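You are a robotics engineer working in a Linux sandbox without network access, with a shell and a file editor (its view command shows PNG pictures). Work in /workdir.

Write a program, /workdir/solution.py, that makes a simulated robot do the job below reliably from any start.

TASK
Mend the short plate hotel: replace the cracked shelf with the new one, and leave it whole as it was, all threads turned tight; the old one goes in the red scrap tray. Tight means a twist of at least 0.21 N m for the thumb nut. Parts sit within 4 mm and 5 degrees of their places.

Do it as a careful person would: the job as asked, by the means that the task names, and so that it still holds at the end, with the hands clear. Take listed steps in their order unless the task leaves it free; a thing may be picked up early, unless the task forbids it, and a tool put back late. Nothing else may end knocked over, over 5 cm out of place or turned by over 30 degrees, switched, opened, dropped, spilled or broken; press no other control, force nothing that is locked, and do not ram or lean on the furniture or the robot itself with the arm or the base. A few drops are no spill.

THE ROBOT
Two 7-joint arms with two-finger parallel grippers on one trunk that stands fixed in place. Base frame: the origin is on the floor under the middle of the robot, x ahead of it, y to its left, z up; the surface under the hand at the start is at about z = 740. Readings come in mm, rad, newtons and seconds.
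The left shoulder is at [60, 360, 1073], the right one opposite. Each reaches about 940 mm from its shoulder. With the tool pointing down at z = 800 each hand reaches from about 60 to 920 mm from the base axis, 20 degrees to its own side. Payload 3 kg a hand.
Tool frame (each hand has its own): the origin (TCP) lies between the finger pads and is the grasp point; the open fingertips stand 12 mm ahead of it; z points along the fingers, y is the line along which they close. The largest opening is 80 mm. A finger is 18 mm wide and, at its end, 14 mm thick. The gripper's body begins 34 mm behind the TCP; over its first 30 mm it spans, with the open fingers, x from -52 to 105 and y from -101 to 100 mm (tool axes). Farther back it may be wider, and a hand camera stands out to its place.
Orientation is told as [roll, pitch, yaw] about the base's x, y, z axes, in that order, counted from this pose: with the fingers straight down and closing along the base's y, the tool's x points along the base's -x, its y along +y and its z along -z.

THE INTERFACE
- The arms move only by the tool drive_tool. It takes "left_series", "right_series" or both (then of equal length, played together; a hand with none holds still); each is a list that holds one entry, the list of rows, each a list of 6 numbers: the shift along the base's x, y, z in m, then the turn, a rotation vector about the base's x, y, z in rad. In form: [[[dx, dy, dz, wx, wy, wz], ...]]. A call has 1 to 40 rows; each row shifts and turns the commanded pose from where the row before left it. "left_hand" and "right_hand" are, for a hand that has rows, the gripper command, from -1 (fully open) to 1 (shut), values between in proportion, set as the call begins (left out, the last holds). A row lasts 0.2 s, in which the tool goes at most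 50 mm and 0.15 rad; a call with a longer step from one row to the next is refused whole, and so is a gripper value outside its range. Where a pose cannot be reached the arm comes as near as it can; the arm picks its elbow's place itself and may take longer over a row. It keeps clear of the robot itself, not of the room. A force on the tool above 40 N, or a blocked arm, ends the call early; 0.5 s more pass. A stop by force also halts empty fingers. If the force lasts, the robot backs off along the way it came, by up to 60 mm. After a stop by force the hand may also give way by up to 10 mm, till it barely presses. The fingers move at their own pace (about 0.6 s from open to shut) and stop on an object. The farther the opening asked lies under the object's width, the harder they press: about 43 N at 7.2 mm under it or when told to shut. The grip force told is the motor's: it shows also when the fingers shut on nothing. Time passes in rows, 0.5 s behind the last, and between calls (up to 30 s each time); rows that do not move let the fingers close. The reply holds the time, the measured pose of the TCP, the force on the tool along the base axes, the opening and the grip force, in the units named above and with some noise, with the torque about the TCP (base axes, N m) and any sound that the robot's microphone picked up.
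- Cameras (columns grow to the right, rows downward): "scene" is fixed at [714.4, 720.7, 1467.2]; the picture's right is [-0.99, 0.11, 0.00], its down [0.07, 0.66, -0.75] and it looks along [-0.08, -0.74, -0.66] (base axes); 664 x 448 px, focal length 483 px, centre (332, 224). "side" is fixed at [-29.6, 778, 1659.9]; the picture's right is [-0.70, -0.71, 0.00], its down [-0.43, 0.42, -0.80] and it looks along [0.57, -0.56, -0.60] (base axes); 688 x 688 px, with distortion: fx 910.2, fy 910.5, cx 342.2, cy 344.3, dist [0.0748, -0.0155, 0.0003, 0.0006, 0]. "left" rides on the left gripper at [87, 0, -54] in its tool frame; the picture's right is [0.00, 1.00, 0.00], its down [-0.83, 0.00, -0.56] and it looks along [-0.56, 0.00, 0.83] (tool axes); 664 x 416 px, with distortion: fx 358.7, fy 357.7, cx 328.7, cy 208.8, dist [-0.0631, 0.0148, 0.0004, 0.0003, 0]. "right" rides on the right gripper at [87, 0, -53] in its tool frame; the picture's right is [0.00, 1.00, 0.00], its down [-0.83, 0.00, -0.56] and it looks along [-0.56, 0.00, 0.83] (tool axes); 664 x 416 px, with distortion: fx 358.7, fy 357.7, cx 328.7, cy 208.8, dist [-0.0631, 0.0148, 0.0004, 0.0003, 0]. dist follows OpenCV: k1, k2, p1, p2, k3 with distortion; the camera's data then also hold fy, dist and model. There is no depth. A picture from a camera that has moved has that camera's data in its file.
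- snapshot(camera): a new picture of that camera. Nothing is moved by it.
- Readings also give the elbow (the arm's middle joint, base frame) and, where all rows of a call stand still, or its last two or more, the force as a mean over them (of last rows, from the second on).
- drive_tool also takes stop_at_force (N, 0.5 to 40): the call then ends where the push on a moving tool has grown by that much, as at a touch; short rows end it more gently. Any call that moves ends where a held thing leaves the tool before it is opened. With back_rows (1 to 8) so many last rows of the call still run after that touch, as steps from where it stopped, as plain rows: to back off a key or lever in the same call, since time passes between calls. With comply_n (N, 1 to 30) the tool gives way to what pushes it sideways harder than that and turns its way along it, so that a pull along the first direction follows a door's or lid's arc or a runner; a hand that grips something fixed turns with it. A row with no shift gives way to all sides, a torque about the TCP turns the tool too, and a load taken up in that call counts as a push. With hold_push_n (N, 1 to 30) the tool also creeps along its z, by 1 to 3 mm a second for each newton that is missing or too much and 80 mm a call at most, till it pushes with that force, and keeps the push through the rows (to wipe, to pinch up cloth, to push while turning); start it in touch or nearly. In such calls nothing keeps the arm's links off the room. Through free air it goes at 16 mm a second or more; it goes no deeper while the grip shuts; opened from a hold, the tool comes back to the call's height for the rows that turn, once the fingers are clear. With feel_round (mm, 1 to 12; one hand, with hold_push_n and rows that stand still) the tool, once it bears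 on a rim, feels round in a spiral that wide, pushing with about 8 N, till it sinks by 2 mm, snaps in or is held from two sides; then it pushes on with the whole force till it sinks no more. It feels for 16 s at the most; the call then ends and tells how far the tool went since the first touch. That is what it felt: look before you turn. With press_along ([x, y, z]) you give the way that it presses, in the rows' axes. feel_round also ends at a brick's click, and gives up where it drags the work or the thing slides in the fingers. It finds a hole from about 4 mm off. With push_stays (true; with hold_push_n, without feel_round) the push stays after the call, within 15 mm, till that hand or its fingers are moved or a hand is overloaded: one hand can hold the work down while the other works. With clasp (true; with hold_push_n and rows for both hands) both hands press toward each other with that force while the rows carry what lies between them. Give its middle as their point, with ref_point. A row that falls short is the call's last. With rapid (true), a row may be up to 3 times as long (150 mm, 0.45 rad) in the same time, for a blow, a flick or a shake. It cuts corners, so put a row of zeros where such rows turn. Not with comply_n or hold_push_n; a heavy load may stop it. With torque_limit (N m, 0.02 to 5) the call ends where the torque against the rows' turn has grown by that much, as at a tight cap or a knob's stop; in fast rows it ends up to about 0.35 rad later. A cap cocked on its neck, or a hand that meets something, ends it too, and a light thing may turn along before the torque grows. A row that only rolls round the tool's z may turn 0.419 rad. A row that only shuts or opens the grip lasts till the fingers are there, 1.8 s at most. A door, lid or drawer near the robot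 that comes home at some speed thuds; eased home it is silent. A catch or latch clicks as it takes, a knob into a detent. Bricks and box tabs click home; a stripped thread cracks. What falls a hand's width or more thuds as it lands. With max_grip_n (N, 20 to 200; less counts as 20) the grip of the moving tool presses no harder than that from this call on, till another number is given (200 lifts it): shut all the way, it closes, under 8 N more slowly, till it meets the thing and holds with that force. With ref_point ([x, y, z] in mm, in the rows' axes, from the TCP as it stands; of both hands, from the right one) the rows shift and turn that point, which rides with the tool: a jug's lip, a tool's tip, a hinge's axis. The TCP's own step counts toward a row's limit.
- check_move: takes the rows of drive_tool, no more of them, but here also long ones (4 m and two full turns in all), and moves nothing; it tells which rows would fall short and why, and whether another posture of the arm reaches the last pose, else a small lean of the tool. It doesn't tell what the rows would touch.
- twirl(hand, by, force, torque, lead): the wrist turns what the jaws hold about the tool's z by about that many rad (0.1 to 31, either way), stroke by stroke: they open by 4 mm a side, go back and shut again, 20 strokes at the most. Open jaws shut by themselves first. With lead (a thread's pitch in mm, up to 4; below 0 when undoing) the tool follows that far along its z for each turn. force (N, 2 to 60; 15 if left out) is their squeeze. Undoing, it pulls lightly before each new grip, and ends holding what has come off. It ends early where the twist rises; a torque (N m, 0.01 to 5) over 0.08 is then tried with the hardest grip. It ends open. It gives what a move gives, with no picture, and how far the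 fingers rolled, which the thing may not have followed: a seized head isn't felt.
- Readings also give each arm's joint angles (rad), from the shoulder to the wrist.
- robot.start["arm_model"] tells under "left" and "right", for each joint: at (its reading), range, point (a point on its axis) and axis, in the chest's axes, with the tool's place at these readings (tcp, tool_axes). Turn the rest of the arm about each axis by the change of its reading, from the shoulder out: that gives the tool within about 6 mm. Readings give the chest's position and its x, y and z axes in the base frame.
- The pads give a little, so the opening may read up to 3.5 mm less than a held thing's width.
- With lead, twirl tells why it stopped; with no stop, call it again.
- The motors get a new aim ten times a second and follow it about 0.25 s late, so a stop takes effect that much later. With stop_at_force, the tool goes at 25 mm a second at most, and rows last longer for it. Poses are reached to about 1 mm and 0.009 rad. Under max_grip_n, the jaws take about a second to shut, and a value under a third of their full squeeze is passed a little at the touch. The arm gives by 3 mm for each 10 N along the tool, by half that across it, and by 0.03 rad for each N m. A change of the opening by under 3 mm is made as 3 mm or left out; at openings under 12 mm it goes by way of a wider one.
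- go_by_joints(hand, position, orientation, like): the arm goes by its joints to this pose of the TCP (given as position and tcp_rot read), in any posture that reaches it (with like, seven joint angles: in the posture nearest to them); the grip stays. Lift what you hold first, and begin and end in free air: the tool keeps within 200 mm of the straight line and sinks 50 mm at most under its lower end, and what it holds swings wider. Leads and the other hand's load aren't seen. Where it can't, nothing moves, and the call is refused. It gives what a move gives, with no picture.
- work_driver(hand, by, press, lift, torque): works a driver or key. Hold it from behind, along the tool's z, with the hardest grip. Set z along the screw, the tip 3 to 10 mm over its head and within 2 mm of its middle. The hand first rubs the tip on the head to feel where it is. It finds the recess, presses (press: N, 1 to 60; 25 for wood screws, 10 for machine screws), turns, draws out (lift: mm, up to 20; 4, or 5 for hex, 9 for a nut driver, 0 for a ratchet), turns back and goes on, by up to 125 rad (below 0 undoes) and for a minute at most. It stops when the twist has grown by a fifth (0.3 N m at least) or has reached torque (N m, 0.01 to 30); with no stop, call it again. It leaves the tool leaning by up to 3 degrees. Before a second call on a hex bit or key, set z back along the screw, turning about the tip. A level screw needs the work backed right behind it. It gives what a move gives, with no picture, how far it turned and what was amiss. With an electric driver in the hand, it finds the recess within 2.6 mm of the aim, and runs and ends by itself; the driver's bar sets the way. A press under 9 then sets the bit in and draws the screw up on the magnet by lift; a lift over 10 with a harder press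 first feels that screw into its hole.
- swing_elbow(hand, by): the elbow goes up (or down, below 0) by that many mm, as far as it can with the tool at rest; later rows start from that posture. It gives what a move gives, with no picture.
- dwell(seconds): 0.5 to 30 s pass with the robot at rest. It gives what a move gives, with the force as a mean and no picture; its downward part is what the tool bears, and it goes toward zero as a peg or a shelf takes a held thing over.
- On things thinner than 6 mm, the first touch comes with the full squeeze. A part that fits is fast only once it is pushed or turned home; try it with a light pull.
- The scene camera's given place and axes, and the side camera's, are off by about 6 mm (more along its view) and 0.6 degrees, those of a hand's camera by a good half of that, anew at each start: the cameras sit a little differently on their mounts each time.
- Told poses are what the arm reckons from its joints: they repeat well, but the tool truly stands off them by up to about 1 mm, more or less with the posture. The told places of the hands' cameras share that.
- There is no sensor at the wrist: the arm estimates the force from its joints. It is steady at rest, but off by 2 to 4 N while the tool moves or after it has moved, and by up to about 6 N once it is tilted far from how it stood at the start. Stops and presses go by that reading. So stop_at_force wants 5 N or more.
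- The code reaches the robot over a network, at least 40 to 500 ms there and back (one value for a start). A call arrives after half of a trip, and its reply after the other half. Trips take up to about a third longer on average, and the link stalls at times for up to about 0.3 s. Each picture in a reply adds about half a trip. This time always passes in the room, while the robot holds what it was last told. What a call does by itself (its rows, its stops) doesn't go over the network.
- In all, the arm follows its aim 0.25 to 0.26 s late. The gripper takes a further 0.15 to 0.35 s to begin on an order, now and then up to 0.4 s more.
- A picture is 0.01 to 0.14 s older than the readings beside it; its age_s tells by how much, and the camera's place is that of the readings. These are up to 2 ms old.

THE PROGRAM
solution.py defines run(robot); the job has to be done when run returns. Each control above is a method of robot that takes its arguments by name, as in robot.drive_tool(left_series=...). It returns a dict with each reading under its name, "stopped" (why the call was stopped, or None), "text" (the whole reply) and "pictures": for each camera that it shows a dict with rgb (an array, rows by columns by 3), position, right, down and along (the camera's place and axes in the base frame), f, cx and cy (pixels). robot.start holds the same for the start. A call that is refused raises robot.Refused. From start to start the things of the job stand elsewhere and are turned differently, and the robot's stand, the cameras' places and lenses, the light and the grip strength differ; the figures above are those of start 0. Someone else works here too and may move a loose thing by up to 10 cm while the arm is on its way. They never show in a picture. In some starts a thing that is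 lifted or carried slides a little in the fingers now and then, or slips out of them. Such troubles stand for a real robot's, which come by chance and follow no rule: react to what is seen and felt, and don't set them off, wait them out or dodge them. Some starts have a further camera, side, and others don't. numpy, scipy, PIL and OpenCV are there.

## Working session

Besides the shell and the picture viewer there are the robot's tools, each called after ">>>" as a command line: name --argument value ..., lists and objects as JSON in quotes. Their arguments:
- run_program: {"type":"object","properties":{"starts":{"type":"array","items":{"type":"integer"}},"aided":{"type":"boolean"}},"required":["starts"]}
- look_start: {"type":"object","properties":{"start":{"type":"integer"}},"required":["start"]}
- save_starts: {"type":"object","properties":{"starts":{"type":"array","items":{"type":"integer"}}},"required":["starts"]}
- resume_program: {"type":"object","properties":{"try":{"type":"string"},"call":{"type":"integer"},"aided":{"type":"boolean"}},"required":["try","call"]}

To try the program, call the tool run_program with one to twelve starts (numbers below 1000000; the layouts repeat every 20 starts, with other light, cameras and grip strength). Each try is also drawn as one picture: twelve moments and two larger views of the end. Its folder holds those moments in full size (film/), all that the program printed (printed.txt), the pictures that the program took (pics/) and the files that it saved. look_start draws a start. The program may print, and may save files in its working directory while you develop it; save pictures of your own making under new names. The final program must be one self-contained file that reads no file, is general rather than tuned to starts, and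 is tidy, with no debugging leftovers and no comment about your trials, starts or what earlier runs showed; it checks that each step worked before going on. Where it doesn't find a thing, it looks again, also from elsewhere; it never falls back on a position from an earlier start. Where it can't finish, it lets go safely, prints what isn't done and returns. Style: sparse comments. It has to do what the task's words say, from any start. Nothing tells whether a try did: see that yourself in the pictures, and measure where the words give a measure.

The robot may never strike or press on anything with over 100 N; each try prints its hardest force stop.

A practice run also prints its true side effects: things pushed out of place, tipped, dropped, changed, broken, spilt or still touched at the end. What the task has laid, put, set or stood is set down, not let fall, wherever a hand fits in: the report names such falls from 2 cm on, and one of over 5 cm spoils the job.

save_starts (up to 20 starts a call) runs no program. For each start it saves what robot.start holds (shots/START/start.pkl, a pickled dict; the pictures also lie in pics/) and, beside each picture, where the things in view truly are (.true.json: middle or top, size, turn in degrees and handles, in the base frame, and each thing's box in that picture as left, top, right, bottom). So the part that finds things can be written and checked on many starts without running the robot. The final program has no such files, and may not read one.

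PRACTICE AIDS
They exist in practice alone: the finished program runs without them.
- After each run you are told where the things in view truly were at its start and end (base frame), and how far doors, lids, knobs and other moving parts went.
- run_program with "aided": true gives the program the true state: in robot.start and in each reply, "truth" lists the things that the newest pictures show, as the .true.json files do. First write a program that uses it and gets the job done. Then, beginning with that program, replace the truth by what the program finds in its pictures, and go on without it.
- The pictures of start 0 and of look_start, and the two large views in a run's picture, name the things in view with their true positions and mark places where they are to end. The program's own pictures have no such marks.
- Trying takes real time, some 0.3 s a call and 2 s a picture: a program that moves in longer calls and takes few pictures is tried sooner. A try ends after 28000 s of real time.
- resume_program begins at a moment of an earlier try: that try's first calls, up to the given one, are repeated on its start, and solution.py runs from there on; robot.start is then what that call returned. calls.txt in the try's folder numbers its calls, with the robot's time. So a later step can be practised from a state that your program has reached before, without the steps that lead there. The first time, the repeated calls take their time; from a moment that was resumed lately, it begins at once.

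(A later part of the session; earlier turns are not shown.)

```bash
            arm.move(pose @ grip.standoff)
            raise Trouble(f"the fingers didn't close on the {part.name}")
        arm.load, part.grip, part.held, part.bias = part, grip, inverse(arm.pose) @ pose, np.zeros(3)
        if part.lie == UPRIGHT:
            seen = self.measure_load(arm)
            part.bias, part.pose = UP * (seen - pose)[2, 3], at_height(seen, pose[2, 3])
            part.held = inverse(arm.pose) @ part.pose
        part.failed.clear()
        return part.pose

    def carry(self, arm, goal):
        """Lifts the load and brings it above the goal."""
        part = arm.load
        route = self.route(arm, part.pose, goal)
        lift = route[0][2, 3] - part.pose[2, 3]
        if lift > 1 and arm.shift(UP * (lift if part.pose[2, 3] > CARRY_Z else min(lift, 20)), stop_at_force=20):
            raise Trouble(f"the {part.name} is stuck")
        for pose in route:
            tool = pose @ inverse(part.held)
            if np.abs(difference(arm.pose, tool) / ([3] * 3 + [0.05] * 3)).max() > 1:
                arm.glide(tool, step=20.0 if part is self.nut else 30.0)

    def bring(self, arm, goal, opening=None):
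        """Carries the load to the goal and lowers it till it is borne."""
        part = arm.load
        if part is self.nut:
            goal = self.aim(part, part.grip, goal) if part.grip is not NUT_GRIP else goal
        self.carry(arm, goal)
        if part.lie != UPRIGHT:
            return self.tip_nut(arm)
        self.measure_load(arm)
        arm.move(at_height(goal, min(part.pose[2, 3], goal[2, 3] + 35)) @ inverse(part.held), step=30.0)
        for _ in range(3):
            arm.shift(UP * (goal[2, 3] - 10 - part.pose[2, 3]), step=3.0, stop_at_force=6)
            if self.measure_load(arm)[2, 3] < goal[2, 3] + 5:
                return self.leave(arm, goal, opening)
        raise Trouble(f"the {part.name} rests on something")

    def leave(self, arm, goal, opening=None):
        """Opens, backs off and looks where the part lies."""
        part = arm.load
        arm.release(opening or part.grip.opening)
        arm.shift(goal[:3, :3] @ (part.grip.standoff - part.grip.tool)[:3, 3], step=15.0)
        pose = self.sight(arm, part, goal)
        if pose is None or distance(pose, goal) > 12:
            raise Trouble(f"the {part.name} doesn't lie where it was put")
        part.pose = pose

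    def tip_nut(self, arm):
        """Sets the fallen nut down on its edge, so that it settles a quarter turn nearer to upright."""
        grip = self.nut.grip
        if arm is self.right and tips_over(self.nut.lie, grip.yaw, grip.lean):
            arm.move(hand_pose(arm.pose[:3, 3], yaw_of(arm.pose), FULL_LEAN))
        arm.move(at_height(arm.pose, TABLE_Z + 10), step=2.0, stop_at_force=5)
        arm.shift(UP * 1.5)
        arm.release(grip.width + 8)
        arm.grip(grip.width + 25)
        arm.shift(-40 * arm.pose[:3, 2], step=10.0)
        self.find(self.nut)

    def relocate(self, part, goal, opening=None):
        choice = self.best_grip(part, goal)
        if choice is None and goal is not part.spot:
            self.relocate(part, self.choose_spot(part))
            choice = self.best_grip(part, goal)
        if choice is None:
            raise Trouble(f"no hand can get at the {part.name}")
        self.take(choice[0], part, choice[1])
        self.bring(choice[0], goal, opening)

    def park(self, part):
        """Sees to it that the part lies level, right way up and where the right hand gets at it."""
        for _ in range(5):
            if part.lie != UPRIGHT:
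                self.relocate(part, self.choose_spot(part, like=self.new))
                part.spot = None
        if part.lie != UPRIGHT:
            raise Trouble(f"the {part.name} won't stand upright")
        if not self.is_parked(part):
            self.relocate(part, self.choose_spot(part))

    def unstack(self, part, grip):
        spot = self.choose_spot(part)
        self.seats[grip] = self.take(self.right, part, grip)
        self.bring(self.right, spot)

    # ------------------------------------------------------------ steps

    def over_stud(self, nut_z):
        return at_height(self.hotel, nut_z) @ NUT_GRIP.tool

    def remove_nut(self):
        arm, nut = self.right, self.nut
        if not self.on_post(nut):
            return self.park(nut)
        spot, tool = self.choose_spot(nut), self.over_stud(max(nut.pose[2, 3], NUT_SEAT_Z) - 1)
        arm.travel(shifted(tool, UP * 45), opening=NUT_GRIP.opening)
        if arm.move(tool, stop_at_force=10) and distance(arm.pose, tool) > 4:
            raise Trouble("the fingers met something on their way to the thumb nut")
        arm.settle(tool)
        for _ in range(4):
            arm.twirl(-31, force=25)
            if abs(arm.width - NUT_GRIP.width) < 3:
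                break
        else:
            raise Trouble("the thumb nut doesn't come off")
        arm.grip(0)
        arm.load, nut.grip, nut.held = nut, NUT_GRIP, inverse(shifted(NUT_GRIP.tool, UP * 2))
        if arm.move(self.over_stud(OVER_POST_Z), stop_at_force=12):
            arm.release(NUT_GRIP.opening)
            raise Trouble("the thumb nut is still on its thread")
        arm.glide(self.over_stud(OVER_POST_Z + 2))
        self.bring(arm, spot)

    def remove_top(self):
        if self.on_post(self.top):
            self.unstack(self.top, LENGTHWISE)
        self.park(self.top)

    def scrap(self):
        if self.on_post(self.cracked):
            self.unstack(self.cracked, LEANING)
        if not is_yellowed(self.right.look(), self.cracked.pose):
            self.find(self.cracked)
        self.find_tray()
        self.relocate(self.cracked, self.tray @ frame((8, 0, 0) - SHELF_MIDDLE), opening=46)

    def check_scrap(self):
        self.find_tray()
        self.find(self.cracked)
        if not self.is_scrapped():
            self.scrap()

    def fit_shelf(self, part, grip, z):
        arm = self.right
        if part.pose is None:
            self.find(part)
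        if not self.on_post(part):
            self.park(part)
        elif part.pose[2, 3] == z:
            return
        self.take(arm, part, grip)
        seat = levelled(self.seats.get(grip, self.hotel), z)
        self.carry(arm, seat)
        for height in (OVER_POST_Z, STUD_TOP_Z + 4):
            if tilt_of(self.measure_load(arm)) > 0.1:
                raise Trouble(f"the {part.name} hangs askew in the fingers")
            arm.settle(at_height(seat, height) @ inverse(part.held))
        for _ in range(4):
            arm.shift(UP * (z - 5 - part.pose[2, 3]), step=4.0, stop_at_force=10)
            if part.pose[2, 3] < z + 3 or self.measure_load(arm)[2, 3] < z + 3:
                return self.leave(arm, seat)
            arm.drive([STILL] * 3, may_stop=True, hold_push_n=10, feel_round=4, press_along=[0, 0, -1])
        raise Trouble(f"the {part.name} doesn't slide down the post")

    def refit_nut(self):
        nut = self.nut
        if not self.on_post(nut):
            self.park(nut)
        if not self.on_post(nut) or nut.pose[2, 3] > NUT_START_Z + 3.5:
            self.start_nut()
        self.tighten()

    def start_nut(self):
        arm, nut = self.right, self.nut
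        nut.pose = flat(nut.pose[:3, 3], heading_of(self.hotel))
        self.take(arm, nut, NUT_GRIP)
        start = at_height(self.hotel, NUT_START_Z)
        self.carry(arm, start)
        if tilt_of(self.measure_load(arm)) > 0.1:
            raise Trouble("the thumb nut sits askew in the fingers")
        arm.settle(self.over_stud(OVER_POST_Z - 4))
        arm.shift(UP * -24, step=1.5, stop_at_force=5)
        arm.drive([STILL] * 3, may_stop=True, hold_push_n=6, feel_round=6)
        if self.measure_load(arm)[2, 3] > NUT_START_Z + 3:
            raise Trouble("the thumb nut doesn't find its stud")
        arm.release(48)
        nut.pose = start

    def held_twist(self):
        """Turns the nut on a little with a firm grip; the twist that it then withstands shows as the fingers open."""
        arm = self.right
        if arm.wrist_angle(arm.pose) > 1.0 or arm.read("joint angles")[6] > 1.0:
            arm.glide(at_height(self.over_stud(0), arm.pose[2, 3]) @ flat((0, 0, 0), -0.6))
        arm.grip(0)
        arm.move(arm.pose @ flat((0, 0, 0), 0.45), may_stop=True)
        arm.drive([STILL] * 2, may_stop=True)
        loaded = arm.read("moment")[2]
        arm.grip(48)
        return loaded - arm.read("moment")[2]

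    def tighten(self):
        arm, length = self.right, THREAD_LENGTH / PITCH * math.tau
        turned = length * np.clip((NUT_START_Z - self.nut.pose[2, 3]) / THREAD_LENGTH, 0, 0.8)
        arm.travel(self.over_stud(NUT_START_Z - 1), opening=48)
        twist = 0.0
        for _ in range(16):
            z = NUT_SEAT_Z + max(1 - turned / length, 0) * THREAD_LENGTH
            arm.settle(frame(self.over_stud(z - 1)[:3, 3], arm.pose[:3, :3]), 1.0)
            stopped = True
            if twist < 0.08:
                stopped, rolled = arm.twirl(float(np.clip(length + 2 - turned, 3, 31)), force=20, torque=0.3)
                turned += rolled
            if stopped or turned > length:
                twist = self.held_twist()
            if twist > TIGHT or turned > 2 * length:
                break
        arm.move(at_height(arm.pose, NUT_SEAT_Z + 60), opening=NUT_GRIP.opening)
        if twist <= TIGHT:
            raise Trouble("the thumb nut doesn't get tight")
        arm.glide(self.over_stud(NUT_SEAT_Z + 45))
        self.nut.pose = at_height(self.hotel, NUT_SEAT_Z)
        if self.sight(arm, self.nut, self.nut.pose) is None:
            raise Trouble("the thumb nut is not on its seat")
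        print(f"The thumb nut withstands {twist:.2f} N m.")


def run(robot):
    Job(robot).run()
E
python3 - <<'E'
d=open('/workdir/dev.py').read()
d=d.replace("'find_hotel find take carry set_down leave relocate unstack undo_nut park_nut park_top scrap fit_shelf fit_nut tighten let_go'","'find_hotel find take carry leave relocate unstack remove_nut remove_top scrap fit_shelf start_nut tighten let_go tip_nut park check_scrap'")
d=d.replace('''f"{r[0].side} {TABLE_GRIPS.index(r[1])}")''','''r and f"{r[0].side} {r[1].tool[:3,3]} yaw {r[1].yaw:.2f} lean {r[1].lean} open {r[1].opening}")''')
d=d.replace("lambda s, r, *a: [_p(x) for x in r])\n\nclass","lambda s, r, *a: ' '.join(f'{s.by_hotel(x)[0]:.0f},{s.by_hotel(x)[1]:.0f},{x[2,3]-740:.0f},{math.degrees(heading_of(x)):.0f}' for x in r))\n_trace(Job, 'held_twist', lambda s, r: f'{r:.2f}')\n_trace(Job, 'find_near', lambda s, r, p, h: f'{r} lie {p.lie} {_p(p.pose)}')\n\nclass")
d=d.replace("lambda s, r, p: f\"{p.name} {(inverse","lambda s, r, p, *a: f\"{p.name} {(inverse")
d=d.replace("ex = [l[:110] for l in r['text'].split('\\n') if not l.startswith(('left', 'right', 'chest', 'time_s', 'taken', 'strokes'))]","ex = [l.replace('(right hand)','').replace('the force on the tool','F')[:70] for l in r['text'].split('\\n') if not l.startswith(('left', 'right', 'chest', 'time_s', 'taken', 'strokes', 'stops so far'))]")
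d=d.replace("{k: v for k, v in a.items() if 'series' not in k and k != 'hand'} or ''","' '.join(f'{k[-5:]}={v if isinstance(v, list) else round(v, 2)}' for k, v in a.items() if 'series' not in k and k != 'hand')")
open('/workdir/dev.py','w').write(d)
E
sh build.sh dev.py; cat > t6.py <<'E'
import solution as S, numpy as np, math, time
from tv import true
class R: 
    start={'pictures':{}}
def job(s):
    j=S.Job(R()); j.hotel,new=true(s); j.tray=j.place(-205,-20,744); return j,new
def show(j,r): return ' '.join(f'{j.by_hotel(x)[0]:.0f},{j.by_hotel(x)[1]:.0f},{x[2,3]-740:.0f},{math.degrees(S.heading_of(x)):.0f}' for i,x in enumerate(r) if i==0 or np.abs(x-r[i-1]).max()>1e-3)
def rt(j,arm,part,g,a,b):
    arm.load=part; part.grip=g; part.held=S.inverse(g.tool); t=time.time(); r=j.route(arm,a,b); return show(j,r)+f' [{time.time()-t:.1f}s]'
if __name__=='__main__':
  for s in (0,3):
    j,new=job(s); H=j.hotel
    j.top.pose=H; j.cracked.pose=S.at_height(H,830)
    N,T,B=j.place(-290,125,740),j.place(-280,245,740),j.place(-3,180,740)
    print('nut',rt(j,j.right,j.nut,S.NUT_GRIP,S.at_height(H,926.5),N)); j.nut.pose=N
    print('top',rt(j,j.right,j.top,S.LENGTHWISE,H,T)); j.top.pose=T
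    print('cr',rt(j,j.right,j.cracked,S.LEANING,j.cracked.pose,B)); j.cracked.pose=B
    G=j.tray@S.frame((8,0,0)-S.SHELF_MIDDLE); a,g=j.best_grip(j.cracked,G)
    print('cr',g.yaw,g.lean,g.opening,rt(j,a,j.cracked,g,B,G)); j.cracked.pose=G
    print('new',rt(j,j.right,j.new,S.LEANING,B,S.at_height(H,830))); j.new.pose=S.at_height(H,830)
    print('top',rt(j,j.right,j.top,S.LENGTHWISE,T,H)); j.top.pose=H
    print('nut',rt(j,j.right,j.nut,S.NUT_GRIP,N,S.at_height(H,907)))
  for s in range(20):
    j,new=job(s); j.new.pose=new; j.top.pose=j.place(-280,245,740); B=j.place(-3,180,740); t=time.time()
    a,g=j.best_grip(j.new,B)
    print(s,a.side,g.tool[:3,3],f'{g.yaw:.1f}',g.lean,g.opening,f'[{time.time()-t:.1f}s]',rt(j,a,j.new,g,new,B))
E
python3 t6.py
```

```text
nut 0,0,186,90 0,120,186,90 0,120,20,90 -245,120,20,90 -290,125,20,90 [0.3s]
top 0,0,186,90 0,120,186,90 0,120,55,90 -235,120,55,90 -280,245,55,90 [0.2s]
cr 0,0,186,90 -0,150,186,90 -0,150,55,90 -3,150,55,90 -3,180,55,90 [0.1s]
cr 0.0 0 58 -3,180,55,90 -73,120,55,90 -236,120,55,90 -281,-20,55,90 [0.1s]
new -3,180,55,90 -3,150,55,90 -0,150,55,90 -0,150,186,90 0,0,186,90 [0.2s]
top -280,245,55,90 -210,120,55,90 0,120,55,90 0,120,186,90 0,0,186,90 [0.2s]
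nut -290,125,20,90 -220,120,20,90 0,120,20,90 0,120,186,90 0,0,186,90 [0.3s]
nut 0,0,186,90 0,120,186,90 0,120,20,90 -245,120,20,90 -290,125,20,90 [0.3s]
top 0,0,186,90 0,120,186,90 0,120,55,90 -235,120,55,90 -280,245,55,90 [0.2s]
cr 0,0,186,90 0,150,186,90 0,150,55,90 -3,150,55,90 -3,180,55,90 [0.1s]
cr 0.0 0 58 -3,180,55,90 -73,120,55,90 -236,120,55,90 -281,-20,55,90 [0.1s]
new -3,180,55,90 -3,150,55,90 0,150,55,90 0,150,186,90 0,0,186,90 [0.2s]
top -280,245,55,90 -210,120,55,90 0,120,55,90 0,120,186,90 0,0,186,90 [0.2s]
nut -290,125,20,90 -220,120,20,90 0,120,20,90 0,120,186,90 0,0,186,90 [0.3s]
0 left [ 0.  0. 30.] 1.6 0 58 [0.0s] 433,-45,55,-80 363,180,55,-80 363,180,55,90 -3,180,55,90 [0.4s]
1 left [ 0.  0. 25.] 3.1 0 58 [0.0s] 385,-37,55,-175 315,150,55,-175 315,150,55,90 42,150,55,90 -3,180,55,90 [0.3s]
2 left [ 0.  0. 30.] 1.6 0 58 [0.0s] 408,0,55,-98 408,150,55,-98 408,150,55,90 42,150,55,90 -3,180,55,90 [0.5s]
3 left [ 0.  0. 30.] -1.6 0 58 [0.0s] 442,60,55,-80 372,150,55,-80 372,150,55,90 42,150,55,90 -3,180,55,90 [0.3s]
4 left [ 0.  0. 30.] -1.6 0 58 [0.0s] 324,160,55,36 254,180,55,36 254,180,55,90 -3,180,55,90 [0.2s]
5 left [ 0.  0. 30.] 1.6 0 58 [0.0s] 436,-48,55,-108 366,150,55,-108 366,150,55,90 42,150,55,90 -3,180,55,90 [0.3s]
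6 left [ 0.  0. 30.] -1.6 0 58 [0.0s] 277,228,55,-2 277,228,55,90 42,228,55,90 -3,180,55,90 [0.2s]
7 left [ 0.  0. 30.] -1.6 0 58 [0.0s] 311,83,55,-0 311,120,55,-0 311,120,55,90 42,120,55,90 -3,180,55,90 [0.4s]
8 left [ 0.  0. 25.] 3.1 0 58 [0.2s] 395,-117,55,168 325,150,55,168 325,150,55,90 42,150,55,90 -3,180,55,90 [0.3s]
9 left [25.  0. 16.] 3.1 0 58 [0.2s] 239,3,55,79 239,150,55,79 239,150,55,90 42,150,55,90 -3,180,55,90 [0.3s]
10 left [ 0.  0. 30.] 1.6 0 58 [0.0s] 285,50,55,-171 215,150,55,-171 215,150,55,90 42,150,55,90 -3,180,55,90 [0.3s]
11 left [ 0.  0. 30.] -1.6 0 58 [0.0s] 290,208,55,25 220,185,55,25 220,185,55,90 42,185,55,90 -3,180,55,90 [0.2s]
12 left [ 0.  0. 25.] 3.1 0 58 [0.1s] 303,-104,55,173 233,150,55,173 233,150,55,90 42,150,55,90 -3,180,55,90 [0.3s]
13 left [ 0.  0. 30.] -1.6 0 58 [0.0s] 329,-36,55,24 259,120,55,24 259,120,55,90 42,120,55,90 -3,180,55,90 [0.2s]
14 left [ 0.  0. 30.] -1.6 0 58 [0.0s] 376,17,55,-32 376,120,55,-32 376,120,55,90 42,120,55,90 -3,180,55,90 [0.5s]
15 left [ 0.  0. 25.] 3.1 0 58 [0.0s] 427,-64,55,-155 357,150,55,-155 357,150,55,90 42,150,55,90 -3,180,55,90 [0.3s]
16 right [ 0.  0. 30.] 1.6 0.35 58 [0.1s] 194,140,55,120 -3,180,55,90 [0.2s]
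17 left [ 0.  0. 30.] -1.6 0 58 [0.2s] 226,-123,55,88 296,120,55,88 296,120,55,90 42,120,55,90 -3,180,55,90 [0.4s]
18 left [ 0.  0. 30.] 1.6 0 58 [0.0s] 401,48,55,-137 -3,180,55,90 [0.2s]
19 left [ 0.  0. 30.] -1.6 0 58 [0.0s] 319,69,55,3 249,150,55,3 249,150,55,90 42,150,55,90 -3,180,55,90 [0.2s]
```

```bash
cd /workdir; ls; cat build.sh; wc -l vis.py job.py dev.py; cat vis.py
```

```text
base.py
build.sh
ctx.sh
dev.py
dims.py
exp1.py
exp2.py
geo.py
job.py
kin.py
mont.py
old
pics
runs
shots
solution.py
start0
t1.py
t2.py
t3.py
t4.py
t5.py
t6.py
tv.py
v
vis.py
cat vis.py job.py $1 > solution.py; python3 -c "import solution"; python3 -m pyflakes solution.py 2>/dev/null
  516 vis.py
  828 job.py
   64 dev.py
 1408 total
"""Mends the short plate hotel: nut off, top shelf aside, cracked shelf to scrap, new shelf on, all back."""
import itertools
import math

import cv2
import numpy as np
from scipy.optimize import least_squares
from scipy.spatial.transform import Rotation

# Lengths are in mm. A shelf's frame lies under the middle of its hub, x toward the fork, z up.
TABLE_Z = 740.0
HUB, HUB_H = 18.0, 35.0
HOLE_X, HOLE_Y = 10.25, 7.25
NECK_H = 14.0
FORK_X0, FORK_X1, FORK_Y = 46.0, 186.0, 51.0
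RIM, RIM_H = 5.0, 13.0
BAR_X, GAP_Y, FLOOR_H = 66.0, 24.0, 8.0
SHELF_MIDDLE = np.array([84.0, 0.0, 0.0])
NUT_R, NUT_H, NUT_BORE, COLLAR_R, COLLAR_H = 15.8, 19.0, 4.1, 10.5, 4.0
KNOB_HALF = (NUT_H - COLLAR_H) / 2
TOP_SHELF_Z = TABLE_Z + 20.0 + 3 * HUB_H
NUT_SEAT_Z = TOP_SHELF_Z + HUB_H
STUD_TOP_Z, THREAD_LENGTH = NUT_SEAT_Z + 14.5, 7.5
PITCH = 1.25
TRAY_SIZE, TRAY_H, TRAY_FLOOR = (250.0, 150.0), 30.0, 4.0
UP = np.array([0.0, 0.0, 1.0])
PALE, TEAL = 0, 1
UPRIGHT, ON_SIDE, ON_HEAD = range(3)


# ---------------------------------------------------------------- geometry

def rot(vector):
    return Rotation.from_rotvec(vector).as_matrix()


def rotvec(matrix):
    return Rotation.from_matrix(matrix).as_rotvec()


def frame(position=(0, 0, 0), rotation=np.eye(3)):
    pose = np.eye(4)
    pose[:3, :3], pose[:3, 3] = rotation, position
    return pose


def flat(position, heading=0.0):
    return frame(position, rot(UP * heading))


def inverse(pose):
    return np.linalg.inv(pose)


def apply(pose, points):
    return np.asarray(points, float) @ pose[:3, :3].T + pose[:3, 3]


def nudge(pose, step):
    return pose @ frame(step[:3], rot(step[3:]))


def shifted(pose, offset):
    return frame(offset) @ pose


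def difference(pose, other):
    relative = inverse(pose) @ other
    return np.r_[relative[:3, 3], rotvec(relative[:3, :3])]


def heading_of(pose):
    return math.atan2(pose[1, 0], pose[0, 0])


def tilt_of(pose):
    return math.acos(np.clip(pose[2, 2], -1, 1))


def levelled(pose, z):
    return flat((pose[0, 3], pose[1, 3], z), heading_of(pose))


def wrap(angle):
    return (angle + math.pi) % math.tau - math.pi


def at_height(pose, z):
    return frame((pose[0, 3], pose[1, 3], z), pose[:3, :3])


def distance(pose, other):
    return np.linalg.norm(pose[:3, 3] - other[:3, 3])


def patch(low, high, spacing=6.0):
    xs, ys = (np.linspace(a, b, int((b - a) / spacing) + 2) for a, b in zip(low, high))
    return np.array([(x, y, 0.0) for x in xs for y in ys])


def skin(boxes, spacing):
    """Points all over the faces of the boxes, each (low corner, high corner)."""
    points = []
    for low, high in boxes:
        grid = np.array(list(itertools.product(*(np.linspace(a, b, int((b - a) / spacing) + 2)
                                                 for a, b in zip(low, high)))))
        points.append(grid[(np.isclose(grid, low) | np.isclose(grid, high)).any(1)])
    return np.vstack(points)


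def clearance(points, boxes):
    """How near the points come to the boxes, each (pose, low corner, high corner)."""
    least = math.inf
    for pose, low, high in boxes:
        local = apply(inverse(pose), points)
        least = min(least, np.square(local - np.clip(local, low, high)).sum(1).min())
    return math.sqrt(least)


def hidden(eye, points, boxes):
    """Which points the boxes hide from the eye."""
    blocked = np.zeros(len(points), bool)
    for pose, low, high in boxes:
        back = inverse(pose)
        local = apply(back, points)
        rays = apply(back, eye) - local
        rays[np.abs(rays) < 1e-9] = 1e-9
        a, b = (np.add(low, 0.05) - local) / rays, (np.add(high, -0.05) - local) / rays
        enter, leave = np.minimum(a, b).max(1), np.maximum(a, b).min(1)
        blocked |= (enter < leave) & (leave > 0) & (enter < 1)
    return blocked


# ---------------------------------------------------------------- pictures

def sample(image, pixels):
    grid = pixels.reshape(len(pixels), -1, 2).astype(np.float32)
    values = cv2.remap(image, grid[..., 0], grid[..., 1], cv2.INTER_LINEAR, borderMode=cv2.BORDER_REPLICATE)
    return values.reshape(pixels.shape[:-1] + image.shape[2:])


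def blur(image, sigma):
    return cv2.GaussianBlur(image, (0, 0), sigma)


class View:
    """A picture with its camera. Colours are kept as log ratios, which shading hardly changes."""

    def __init__(self, picture, mount=np.eye(4), boxes=()):
        self.rgb = np.asarray(picture["rgb"])
        self.size = np.array(self.rgb.shape[1::-1])
        self.focal = np.array([picture["f"], picture.get("fy", picture["f"])])
        self.centre = np.array([picture["cx"], picture["cy"]]) - 0.5
        self.dist = np.array(picture.get("dist", np.zeros(5)), float)
        axes = np.array([picture["right"], picture["down"], picture["along"]], float).T
        self.told = frame(picture["position"], rot(rotvec(axes)))
        self.pose = self.told @ mount
        self.boxes = list(boxes)
        red, green, blue = cv2.split(np.log(blur(self.rgb.astype(np.float32), 0.7) + 10))
        self.light = (red + green + blue) / 3
        self.warm = red - blue
        self.teal = (green + blue) / 2 - red
        self.features = np.dstack([self.light + 0.5 * self.warm, self.teal])

    @property
    def eye(self):
        return self.pose[:3, 3]

    def project(self, points):
        local = (points - self.eye) @ self.pose[:3, :3]
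        depth = np.maximum(local[..., 2], 1e-3)
        x, y = np.clip(local[..., 0] / depth, -3, 3), np.clip(local[..., 1] / depth, -3, 3)
        k1, k2, p1, p2, k3 = self.dist
        r2 = np.minimum(x * x + y * y, 1.6)
        gain = 1 + r2 * (k1 + r2 * (k2 + r2 * k3))
        u = x * gain + 2 * p1 * x * y + p2 * (r2 + 2 * x * x)
        v = y * gain + p1 * (r2 + 2 * y * y) + 2 * p2 * x * y
        return np.stack([u, v], -1) * self.focal + self.centre

    def on_level(self, pixels, z):
        plain = (np.asarray(pixels, float).reshape(-1, 1, 2) - self.centre) / self.focal
        plain = cv2.undistortPoints(plain, np.eye(3), self.dist).reshape(-1, 2)
        rays = np.c_[plain, np.ones(len(plain))] @ self.pose[:3, :3].T
        return self.eye + rays * ((z - self.eye[2]) / np.minimum(rays[:, 2], -0.05))[:, None]

    def shows(self, points, boxes=(), margin=3):
        pixels = self.project(points)
        inside = ((pixels > margin) & (pixels < self.size - 1 - margin)).all(-1)
        return inside & ~hidden(self.eye, points, self.boxes + list(boxes))

    def blobs(self, mask, least):
        mask = cv2.morphologyEx(mask.astype(np.uint8), cv2.MORPH_OPEN, np.ones((3, 3), np.uint8))
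        contours = cv2.findContours(mask, cv2.RETR_EXTERNAL, cv2.CHAIN_APPROX_NONE)[0]
        hulls = [cv2.convexHull(c).reshape(-1, 2) for c in contours if cv2.contourArea(c) >= least]
        return sorted(hulls, key=cv2.contourArea, reverse=True)


class Plan:
    """A view's picture laid out on a level plane around a point."""
    CELL = 2.0

    def __init__(self, view, z, around, half=400):
        self.corner = np.array(around[:2], float) - half
        steps = np.arange(0, 2 * half, self.CELL)
        x, y = np.meshgrid(self.corner[0] + steps, self.corner[1] + steps)
        self.points = np.dstack([x, y, np.full_like(x, z)])
        self.pixels = view.project(self.points)
        self.seen = view.shows(self.points.reshape(-1, 3)).reshape(x.shape)

    def cells(self, points):
        return (points[..., :2] - self.corner) / self.CELL


# ---------------------------------------------------------------- fitting known shapes to edges

def shelf_outline():
    inner, lip = FORK_Y - RIM, FORK_X1 - RIM
    chains = [
        (HUB_H, 2.0, [(HUB, HUB), (-HUB, HUB), (-HUB, -HUB), (HUB, -HUB), (HUB, HUB)]),
        (HUB_H, 1.5, [(HOLE_X, HOLE_Y), (HOLE_X, -HOLE_Y), (-HOLE_X, -HOLE_Y), (-HOLE_X, HOLE_Y), (HOLE_X, HOLE_Y)]),
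        (FLOOR_H, 4.0, [(lip, -GAP_Y), (BAR_X, -GAP_Y), (BAR_X, GAP_Y), (lip, GAP_Y)]),
        (RIM_H, 6.0, [(lip, -GAP_Y), (lip, -inner), (FORK_X0 + RIM, -inner), (FORK_X0 + RIM, inner),
                      (lip, inner), (lip, GAP_Y)]),
        (RIM_H, 3.5, [(FORK_X1, GAP_Y), (FORK_X1, FORK_Y), (FORK_X0, FORK_Y), (FORK_X0, HUB)]),
        (RIM_H, 3.5, [(FORK_X0, -HUB), (FORK_X0, -FORK_Y), (FORK_X1, -FORK_Y), (FORK_X1, -GAP_Y)]),
        (NECK_H, 3.0, [(FORK_X0, HUB), (HUB, HUB)]),
        (NECK_H, 3.0, [(HUB, -HUB), (FORK_X0, -HUB)]),
    ]
    rows = []
    for z, spacing, corners in chains:
        for a, b in zip(corners, corners[1:]):
            a, b = np.array([*a, z]), np.array([*b, z])
            length = np.linalg.norm(b - a)
            way = (b - a) / length
            for s in np.linspace(1.5, length - 1.5, int((length - 3) / spacing) + 1):
                rows.append([*(a + way * s), *np.cross(way, UP), PALE])
    return np.array(rows)


# A shape gives rows of (point, direction across the edge toward its weaker side, feature) and its solid boxes.
SHELF_EDGES = shelf_outline()
SHELF_BOXES = [((-HUB, -HUB, 0), (HUB, HUB, HUB_H)), ((HUB, -HUB, 0), (FORK_X0, HUB, NECK_H)),
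               ((FORK_X0, -FORK_Y, 0), (FORK_X0 + RIM, FORK_Y, RIM_H)),
               ((FORK_X0, FORK_Y - RIM, 0), (FORK_X1, FORK_Y, RIM_H)),
               ((FORK_X0, -FORK_Y, 0), (FORK_X1, RIM - FORK_Y, RIM_H))]
SHELF_BULK = SHELF_BOXES[:2] + [((FORK_X0, -FORK_Y, 0), (FORK_X1, FORK_Y, RIM_H))]
NUT_BULK = [((-NUT_R, -NUT_R, 0), (NUT_R, NUT_R, NUT_H))]


def shelf_shape(eye):
    return SHELF_EDGES, SHELF_BOXES


def hub_shape(eye):
    return SHELF_EDGES[SHELF_EDGES[:, 2] == HUB_H], SHELF_BOXES


def nut_shape(eye):
    rows = []
    for i, angle in enumerate(np.linspace(0, math.tau, 60, endpoint=False)):
        out = np.array([math.cos(angle), math.sin(angle), 0.0])
        facing = out @ (eye - out * NUT_R) / np.linalg.norm(eye)
        if facing < 0.02:
            rows.append([*(out * NUT_R + UP * NUT_H), *out, TEAL])
        else:
            rows.append([*(out * NUT_R + UP * COLLAR_H), *out, TEAL])
            if facing > 0.15:
                rows.append([*(out * NUT_R + UP * NUT_H), *out, PALE])
        if i % 3 == 0:
            rows.append([*(out * NUT_BORE + UP * NUT_H), *-out, PALE])
    return np.array(rows), []


def hotel_shape(eye):
    nut = nut_shape(eye - UP * HUB_H)[0]
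    nut[:, 2] += HUB_H
    cover = (np.eye(4), (-NUT_R, -NUT_R, HUB_H + COLLAR_H), (NUT_R, NUT_R, HUB_H + NUT_H))
    return np.vstack([SHELF_EDGES[~hidden(eye, SHELF_EDGES[:, :3], [cover])], nut]), SHELF_BOXES


def visible_edges(view, shape, pose):
    edges, boxes = shape(apply(inverse(pose), view.eye))
    edges = edges[view.shows(apply(pose, edges[:, :3]), [(pose, *box) for box in boxes])]
    points, outward = edges[:, :3], edges[:, 3:6]
    pixels = view.project(apply(pose, points))
    along = view.project(apply(pose, points + 0.3 * np.cross(UP, outward))) - pixels
    normals = along[:, ::-1] * (1, -1) / (np.linalg.norm(along, axis=1, keepdims=True) + 1e-9)
    normals *= np.sign(((view.project(apply(pose, points + 0.3 * outward)) - pixels) * normals).sum(1))[:, None]
    return points, pixels, normals, edges[:, 6] == TEAL


def edge_hits(view, pixels, normals, teal, reach):
    """Offset along each normal to the likeliest falling edge, and that edge's weight."""
    offsets = np.arange(-reach - 1.5, reach + 1.6, 0.5)
    aside = (normals[:, ::-1] * (1, -1))[:, None, None] * np.array([-2, 0, 2])[:, None]
    grid = pixels[:, None, None] + normals[:, None, None] * offsets[:, None, None] + aside
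    values = sample(view.features, grid).mean(2)
    profile = np.where(teal[:, None], values[..., TEAL], values[..., PALE])
    fall = profile[:, :-4] - profile[:, 4:]
    before, middle, after, offsets = fall[:, :-2], fall[:, 1:-1], fall[:, 2:], offsets[3:-3]
    merit = np.sqrt(np.maximum(middle, 0)) * np.exp(-0.5 * (offsets / reach) ** 2)
    merit *= (middle >= before) & (middle > after)
    best = np.arange(len(merit)), merit.argmax(1)
    a, b, c = before[best], middle[best], after[best]
    offset = offsets[best[1]] + np.clip(0.25 * (a - c) / np.minimum(a - 2 * b + c, -1e-6), -0.3, 0.3)
    return offset, np.clip((b - 0.015) / 0.04, 0, 1) * (merit[best] > 0)


def refine(view, shape, pose, guess, spread):
    """Pulls the pose onto the edges. Returns it with the share and the number of edge points that match."""
    steps = np.diag([0.05] * 3 + [0.0005] * 3)
    for reach in (5, 4, 3, 2.5, 2, 2):
        points, pixels, normals, teal = visible_edges(view, shape, pose)
        if len(points) < 25:
            return pose, 0.0, 0.0
        offset, weight = edge_hits(view, pixels, normals, teal, reach)
        slope = np.array([((view.project(apply(nudge(pose, s), points)) - pixels) * normals).sum(1) / s.sum()
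                          for s in steps]).T
        prior, drift, step = 1 / np.square(spread), difference(guess, pose), np.zeros(6)
        for scale in (reach, reach / 2, reach / 4):
            robust = weight / (1 + ((offset - slope @ step) / scale) ** 2)
            step = np.linalg.solve(slope.T * robust @ slope + np.diag(prior), slope.T @ (robust * offset) - prior * drift)
        pose = nudge(pose, step)
    matched = (weight * np.exp(-0.5 * ((offset - slope @ step) / 0.9) ** 2)).sum()
    return pose, matched / len(points), matched


def fit(view, shape, guess, spread, tries=2500, keep=5):
    """The best pose within about the spread (3 shifts, 3 turns, in the thing's axes) and its share of matches."""
    points, _, normals, teal = (part[::2] for part in visible_edges(view, shape, guess))
    if len(points) < 12:
        return guess, 0.0
    steps = np.random.default_rng(0).uniform(-1.5, 1.5, (tries, 6)) * spread
    steps[0] = 0
    moved = points @ rot(steps[:, 3:]).transpose(0, 2, 1) + steps[:, None, :3]
    pixels = view.project(apply(guess, moved))
    soft = blur(view.features, 2.0)
    fall = sample(soft, pixels - 3 * normals) - sample(soft, pixels + 3 * normals)
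    score = np.tanh(np.where(teal, fall[..., TEAL], fall[..., PALE]) / 0.12).mean(1)
    seeds = [0, *np.argsort(-score)[:keep]]
    results = [refine(view, shape, nudge(guess, steps[i]), guess, spread) for i in seeds]
    return max(results, key=lambda result: result[1] * result[2])[:2]


def calibrate(sightings):
    """From (told camera pose, thing in the camera's frame): the camera's true seat and the thing's pose."""
    start = sightings[0][0] @ sightings[0][1]
    hub_top = frame(UP * HUB_H)

    def residuals(x):
        mount, thing = nudge(np.eye(4), x[:6]), nudge(start, x[6:])
        errors = [difference(thing @ hub_top, told @ mount @ seen @ hub_top) / ([0.4] * 3 + [0.005] * 3)
                  for told, seen in sightings]
        return np.concatenate([*errors, x[:6] / ([3.0] * 3 + [0.006] * 3)])

    result = least_squares(residuals, np.zeros(12), x_scale=([1.0] * 3 + [0.01] * 3) * 2, loss="soft_l1")
    return nudge(np.eye(4), result.x[:6]), nudge(start, result.x[6:]), np.abs(result.fun[:-6]).max()


# ---------------------------------------------------------------- finding things

ON_TABLE = np.array([4.0, 4.0, 3.0, 0.01, 0.01, 0.05])
PROPPED = np.array([10.0, 10.0, 12.0, 0.22, 0.14, 0.07])


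def teal_mask(view):
    return view.teal > np.median(view.teal) + 0.3


def teal_spots(view, z, leeway=1.6):
    """Places where a teal blob would have the nut's size if its middle stood at that height."""
    spots = []
    for hull in view.blobs(teal_mask(view), 30):
        moments = cv2.moments(hull)
        spot = view.on_level(np.array([moments["m10"], moments["m01"]]) / moments["m00"], z)[0]
        depth = (spot - view.eye) @ view.pose[:3, 2]
        if 1 / leeway < cv2.minEnclosingCircle(hull)[1] * depth / view.focal[0] / NUT_R / 1.1 < leeway:
            spots.append(spot)
    return spots


def knob_overlap(view, seen, middle, axis):
    """How well the teal that was seen fits a nut with its knob's middle there and its top along the axis."""
    across = np.linalg.svd(axis[None])[2][1:]
    angles = np.linspace(0, math.tau, 32, endpoint=False)
    ring = np.c_[np.cos(angles), np.sin(angles)] @ across
    facing = (view.eye - middle) @ axis
    solids = [(NUT_R, (-KNOB_HALF, KNOB_HALF), 1)]
    if facing < -KNOB_HALF:
        solids.append((COLLAR_R, (-KNOB_HALF, -KNOB_HALF - COLLAR_H), 0))
    drawn = np.zeros(seen.shape, np.uint8)
    for radius, ends, teal in solids:
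        pixels = view.project(np.vstack([middle + ring * radius + axis * end for end in ends]))
        cv2.fillConvexPoly(drawn, cv2.convexHull(np.rint(pixels * 16).astype(np.int32)), teal, shift=4)
    u, v = np.maximum(view.project(middle).astype(int) - 45, 0)
    drawn, seen = drawn[v:v + 90, u:u + 90] > 0, seen[v:v + 90, u:u + 90]
    return (drawn & seen).sum() / max((drawn | seen).sum(), 1)


def find_nut(first, second):
    """From two views: how the nut lies, and a level pose under it with x toward its top. Else None."""
    lies = [(UPRIGHT, UP, NUT_H - KNOB_HALF), (ON_HEAD, -UP, KNOB_HALF)]
    lies += [(ON_SIDE, rot(UP * heading)[:, 0], NUT_R) for heading in np.arange(0, math.tau, 0.1)]
    masks = [teal_mask(first), teal_mask(second)]
    best = 0.5, None
    for a, b in itertools.product(*(teal_spots(view, TABLE_Z + 60, 2.2) for view in (first, second))):
        rays = np.array([a - first.eye, second.eye - b]).T
        s, t = np.linalg.lstsq(rays, second.eye - first.eye, rcond=None)[0]
        ends = first.eye + s * rays[:, 0], second.eye - t * rays[:, 1]
        middle = np.mean(ends, 0)
        if np.linalg.norm(ends[0] - ends[1]) > 10 or not TABLE_Z - 5 < middle[2] < STUD_TOP_Z + 25:
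            continue
        for lie, axis, height in lies:
            score = np.mean([knob_overlap(*seen, axis) for seen in zip((first, second), masks, ends)])
            if score > best[0]:
                best = score, (lie, flat(middle - UP * height, math.atan2(axis[1], axis[0])))
    return best[1]


def find_hotel(view):
    """The top shelf's pose, with the share of matches. The leaflet's drawn nuts have no shelf under them."""
    best = None, 0.0
    soft = blur(view.features[..., PALE], 1.5)
    for spot in teal_spots(view, NUT_SEAT_Z + 12):
        guesses = [flat((spot[0], spot[1], TOP_SHELF_Z), h) for h in np.arange(0, math.tau, 0.04)]
        scores = []
        for guess in guesses:
            _, pixels, normals, _ = visible_edges(view, shelf_shape, guess)
            scores.append(len(pixels) and np.tanh((sample(soft, pixels - 2 * normals) -
                                                   sample(soft, pixels + 2 * normals)) / 0.12).sum())
        found = fit(view, hotel_shape, guesses[int(np.argmax(scores))], np.array([5, 5, 6, 0.015, 0.015, 0.06]), 1000, 3)
        if found[1] > best[1]:
            best = found
    return best


def find_shelves(view, around, z=TABLE_Z):
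    """The poses of the shelves that lie at that height, flat or propped up on something."""
    plan = Plan(view, z + 11, around)
    image = blur(sample(view.features[..., PALE], plan.pixels), 1.0)
    slopes = [cv2.Sobel(image, cv2.CV_32F, *order, scale=0.25) for order in ((1, 0), (0, 1))]
    gain = plan.seen / np.sqrt(slopes[0] ** 2 + slopes[1] ** 2 + 0.06 ** 2)
    slopes = [(slope * gain).astype(np.float32) for slope in slopes]
    edges = SHELF_EDGES[SHELF_EDGES[:, 2] < HUB_H]
    score, headings, half = np.zeros_like(image), np.zeros_like(image), 60
    for heading in np.arange(0, math.tau, math.radians(4)):
        turn = rot(UP * heading)
        cells = np.rint((edges[:, :3] - SHELF_MIDDLE) @ turn.T / plan.CELL).astype(int) + half
        total = 0
        for slope, outward in zip(slopes, (edges[:, 3:6] @ turn.T).T):
            kernel = np.zeros((2 * half + 1, 2 * half + 1), np.float32)
            np.add.at(kernel, (cells[:, 1], cells[:, 0]), -outward / len(edges))
            total = total + cv2.filter2D(slope, -1, kernel, borderType=cv2.BORDER_CONSTANT)
        headings[total > score] = heading
        score = np.maximum(score, total)
    found = []
    for _ in range(6):
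        _, peak, _, (column, row) = cv2.minMaxLoc(score)
        if peak < 0.12:
            break
        cv2.circle(score, (column, row), 15, 0, -1)
        guess = flat((*plan.points[row, column, :2], z), headings[row, column]) @ frame(-SHELF_MIDDLE)
        pose, share = fit(view, shelf_shape, guess, ON_TABLE, 600, 2)
        if share < 0.7:
            propped = fit(view, shelf_shape, shifted(guess, UP * 14), PROPPED, 30000, 12)
            pose, share = propped if propped[1] > share + 0.08 else (pose, share)
        if share > 0.55 and view.shows(apply(pose, SHELF_EDGES[:, :3])).mean() > 0.4:
            found.append((pose, share))
    middles = [pose @ frame(SHELF_MIDDLE) for pose, _ in found]
    return [pose for (pose, share), middle in zip(found, middles) if -25 < pose[2, 3] - z < 50 and
            not any(better > share and distance(middle, other) < 80 for (_, better), other in zip(found, middles))]


def warmth(view, points):
    points = points[view.shows(points)]
    return np.median(sample(view.warm, view.project(points))) if len(points) else np.nan


def is_yellowed(view, pose):
    deck = np.vstack([patch((70, y), (175, y + 12)) for y in (-40, 28)]) + UP * FLOOR_H
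    return warmth(view, apply(pose, deck)) > np.median(view.warm) + 0.38


def find_tray(view):
    """The pose of the tray's floor, x along its length."""
    for hull in view.blobs(-view.teal > np.median(-view.teal) + 0.4, 600)[:2]:
        outlines = [view.on_level(hull, TABLE_Z + h)[:, :2].astype(np.float32) for h in (4, TRAY_H)]
        area, common = cv2.intersectConvexConvex(*map(cv2.convexHull, outlines))
        if area <= 0:
            continue
        middle, sides, angle = cv2.minAreaRect(common)
        if np.abs(np.subtract(sorted(sides, reverse=True), TRAY_SIZE)).max() < 14:
            return flat((*middle, TABLE_Z + TRAY_FLOOR), math.radians(angle + 90 * (sides[0] < sides[1])))
    return None


class Room:
    """How far each place on the table is from anything but bare, seen table."""

    def __init__(self, view, around, without=()):
        self.plan = plan = Plan(view, TABLE_Z, around, 500)
        soft = blur(view.features, 1.6)
        slope = np.hypot(*(cv2.Sobel(soft, cv2.CV_32F, *order, scale=0.125) for order in ((1, 0), (0, 1)))).max(2)
        tint = np.abs(soft[..., TEAL] - np.median(view.teal))
        bare = (plan.seen & (sample(slope, plan.pixels) < 0.018) & (sample(tint, plan.pixels) < 0.25)).astype(np.uint8)
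        for points in without:
            shadow = np.vstack([points, view.on_level(view.project(points + UP * HUB_H), TABLE_Z)])
            hull = cv2.convexHull(np.rint(plan.cells(shadow)).astype(np.int32))
            cv2.fillConvexPoly(bare, hull, 1)
            cv2.polylines(bare, [hull], True, 1, 10)
        _, labels, stats, _ = cv2.connectedComponentsWithStats(1 - bare)
        bare[(stats[:, cv2.CC_STAT_AREA] < 12)[labels]] = 1
        self.free = cv2.distanceTransform(np.pad(bare, 1), cv2.DIST_L2, 5)[1:-1, 1:-1] * plan.CELL

    def clutter(self, points, margin=15.0):
        return float(np.maximum(1 - sample(self.free, self.plan.cells(points)) / margin, 0).mean())
```

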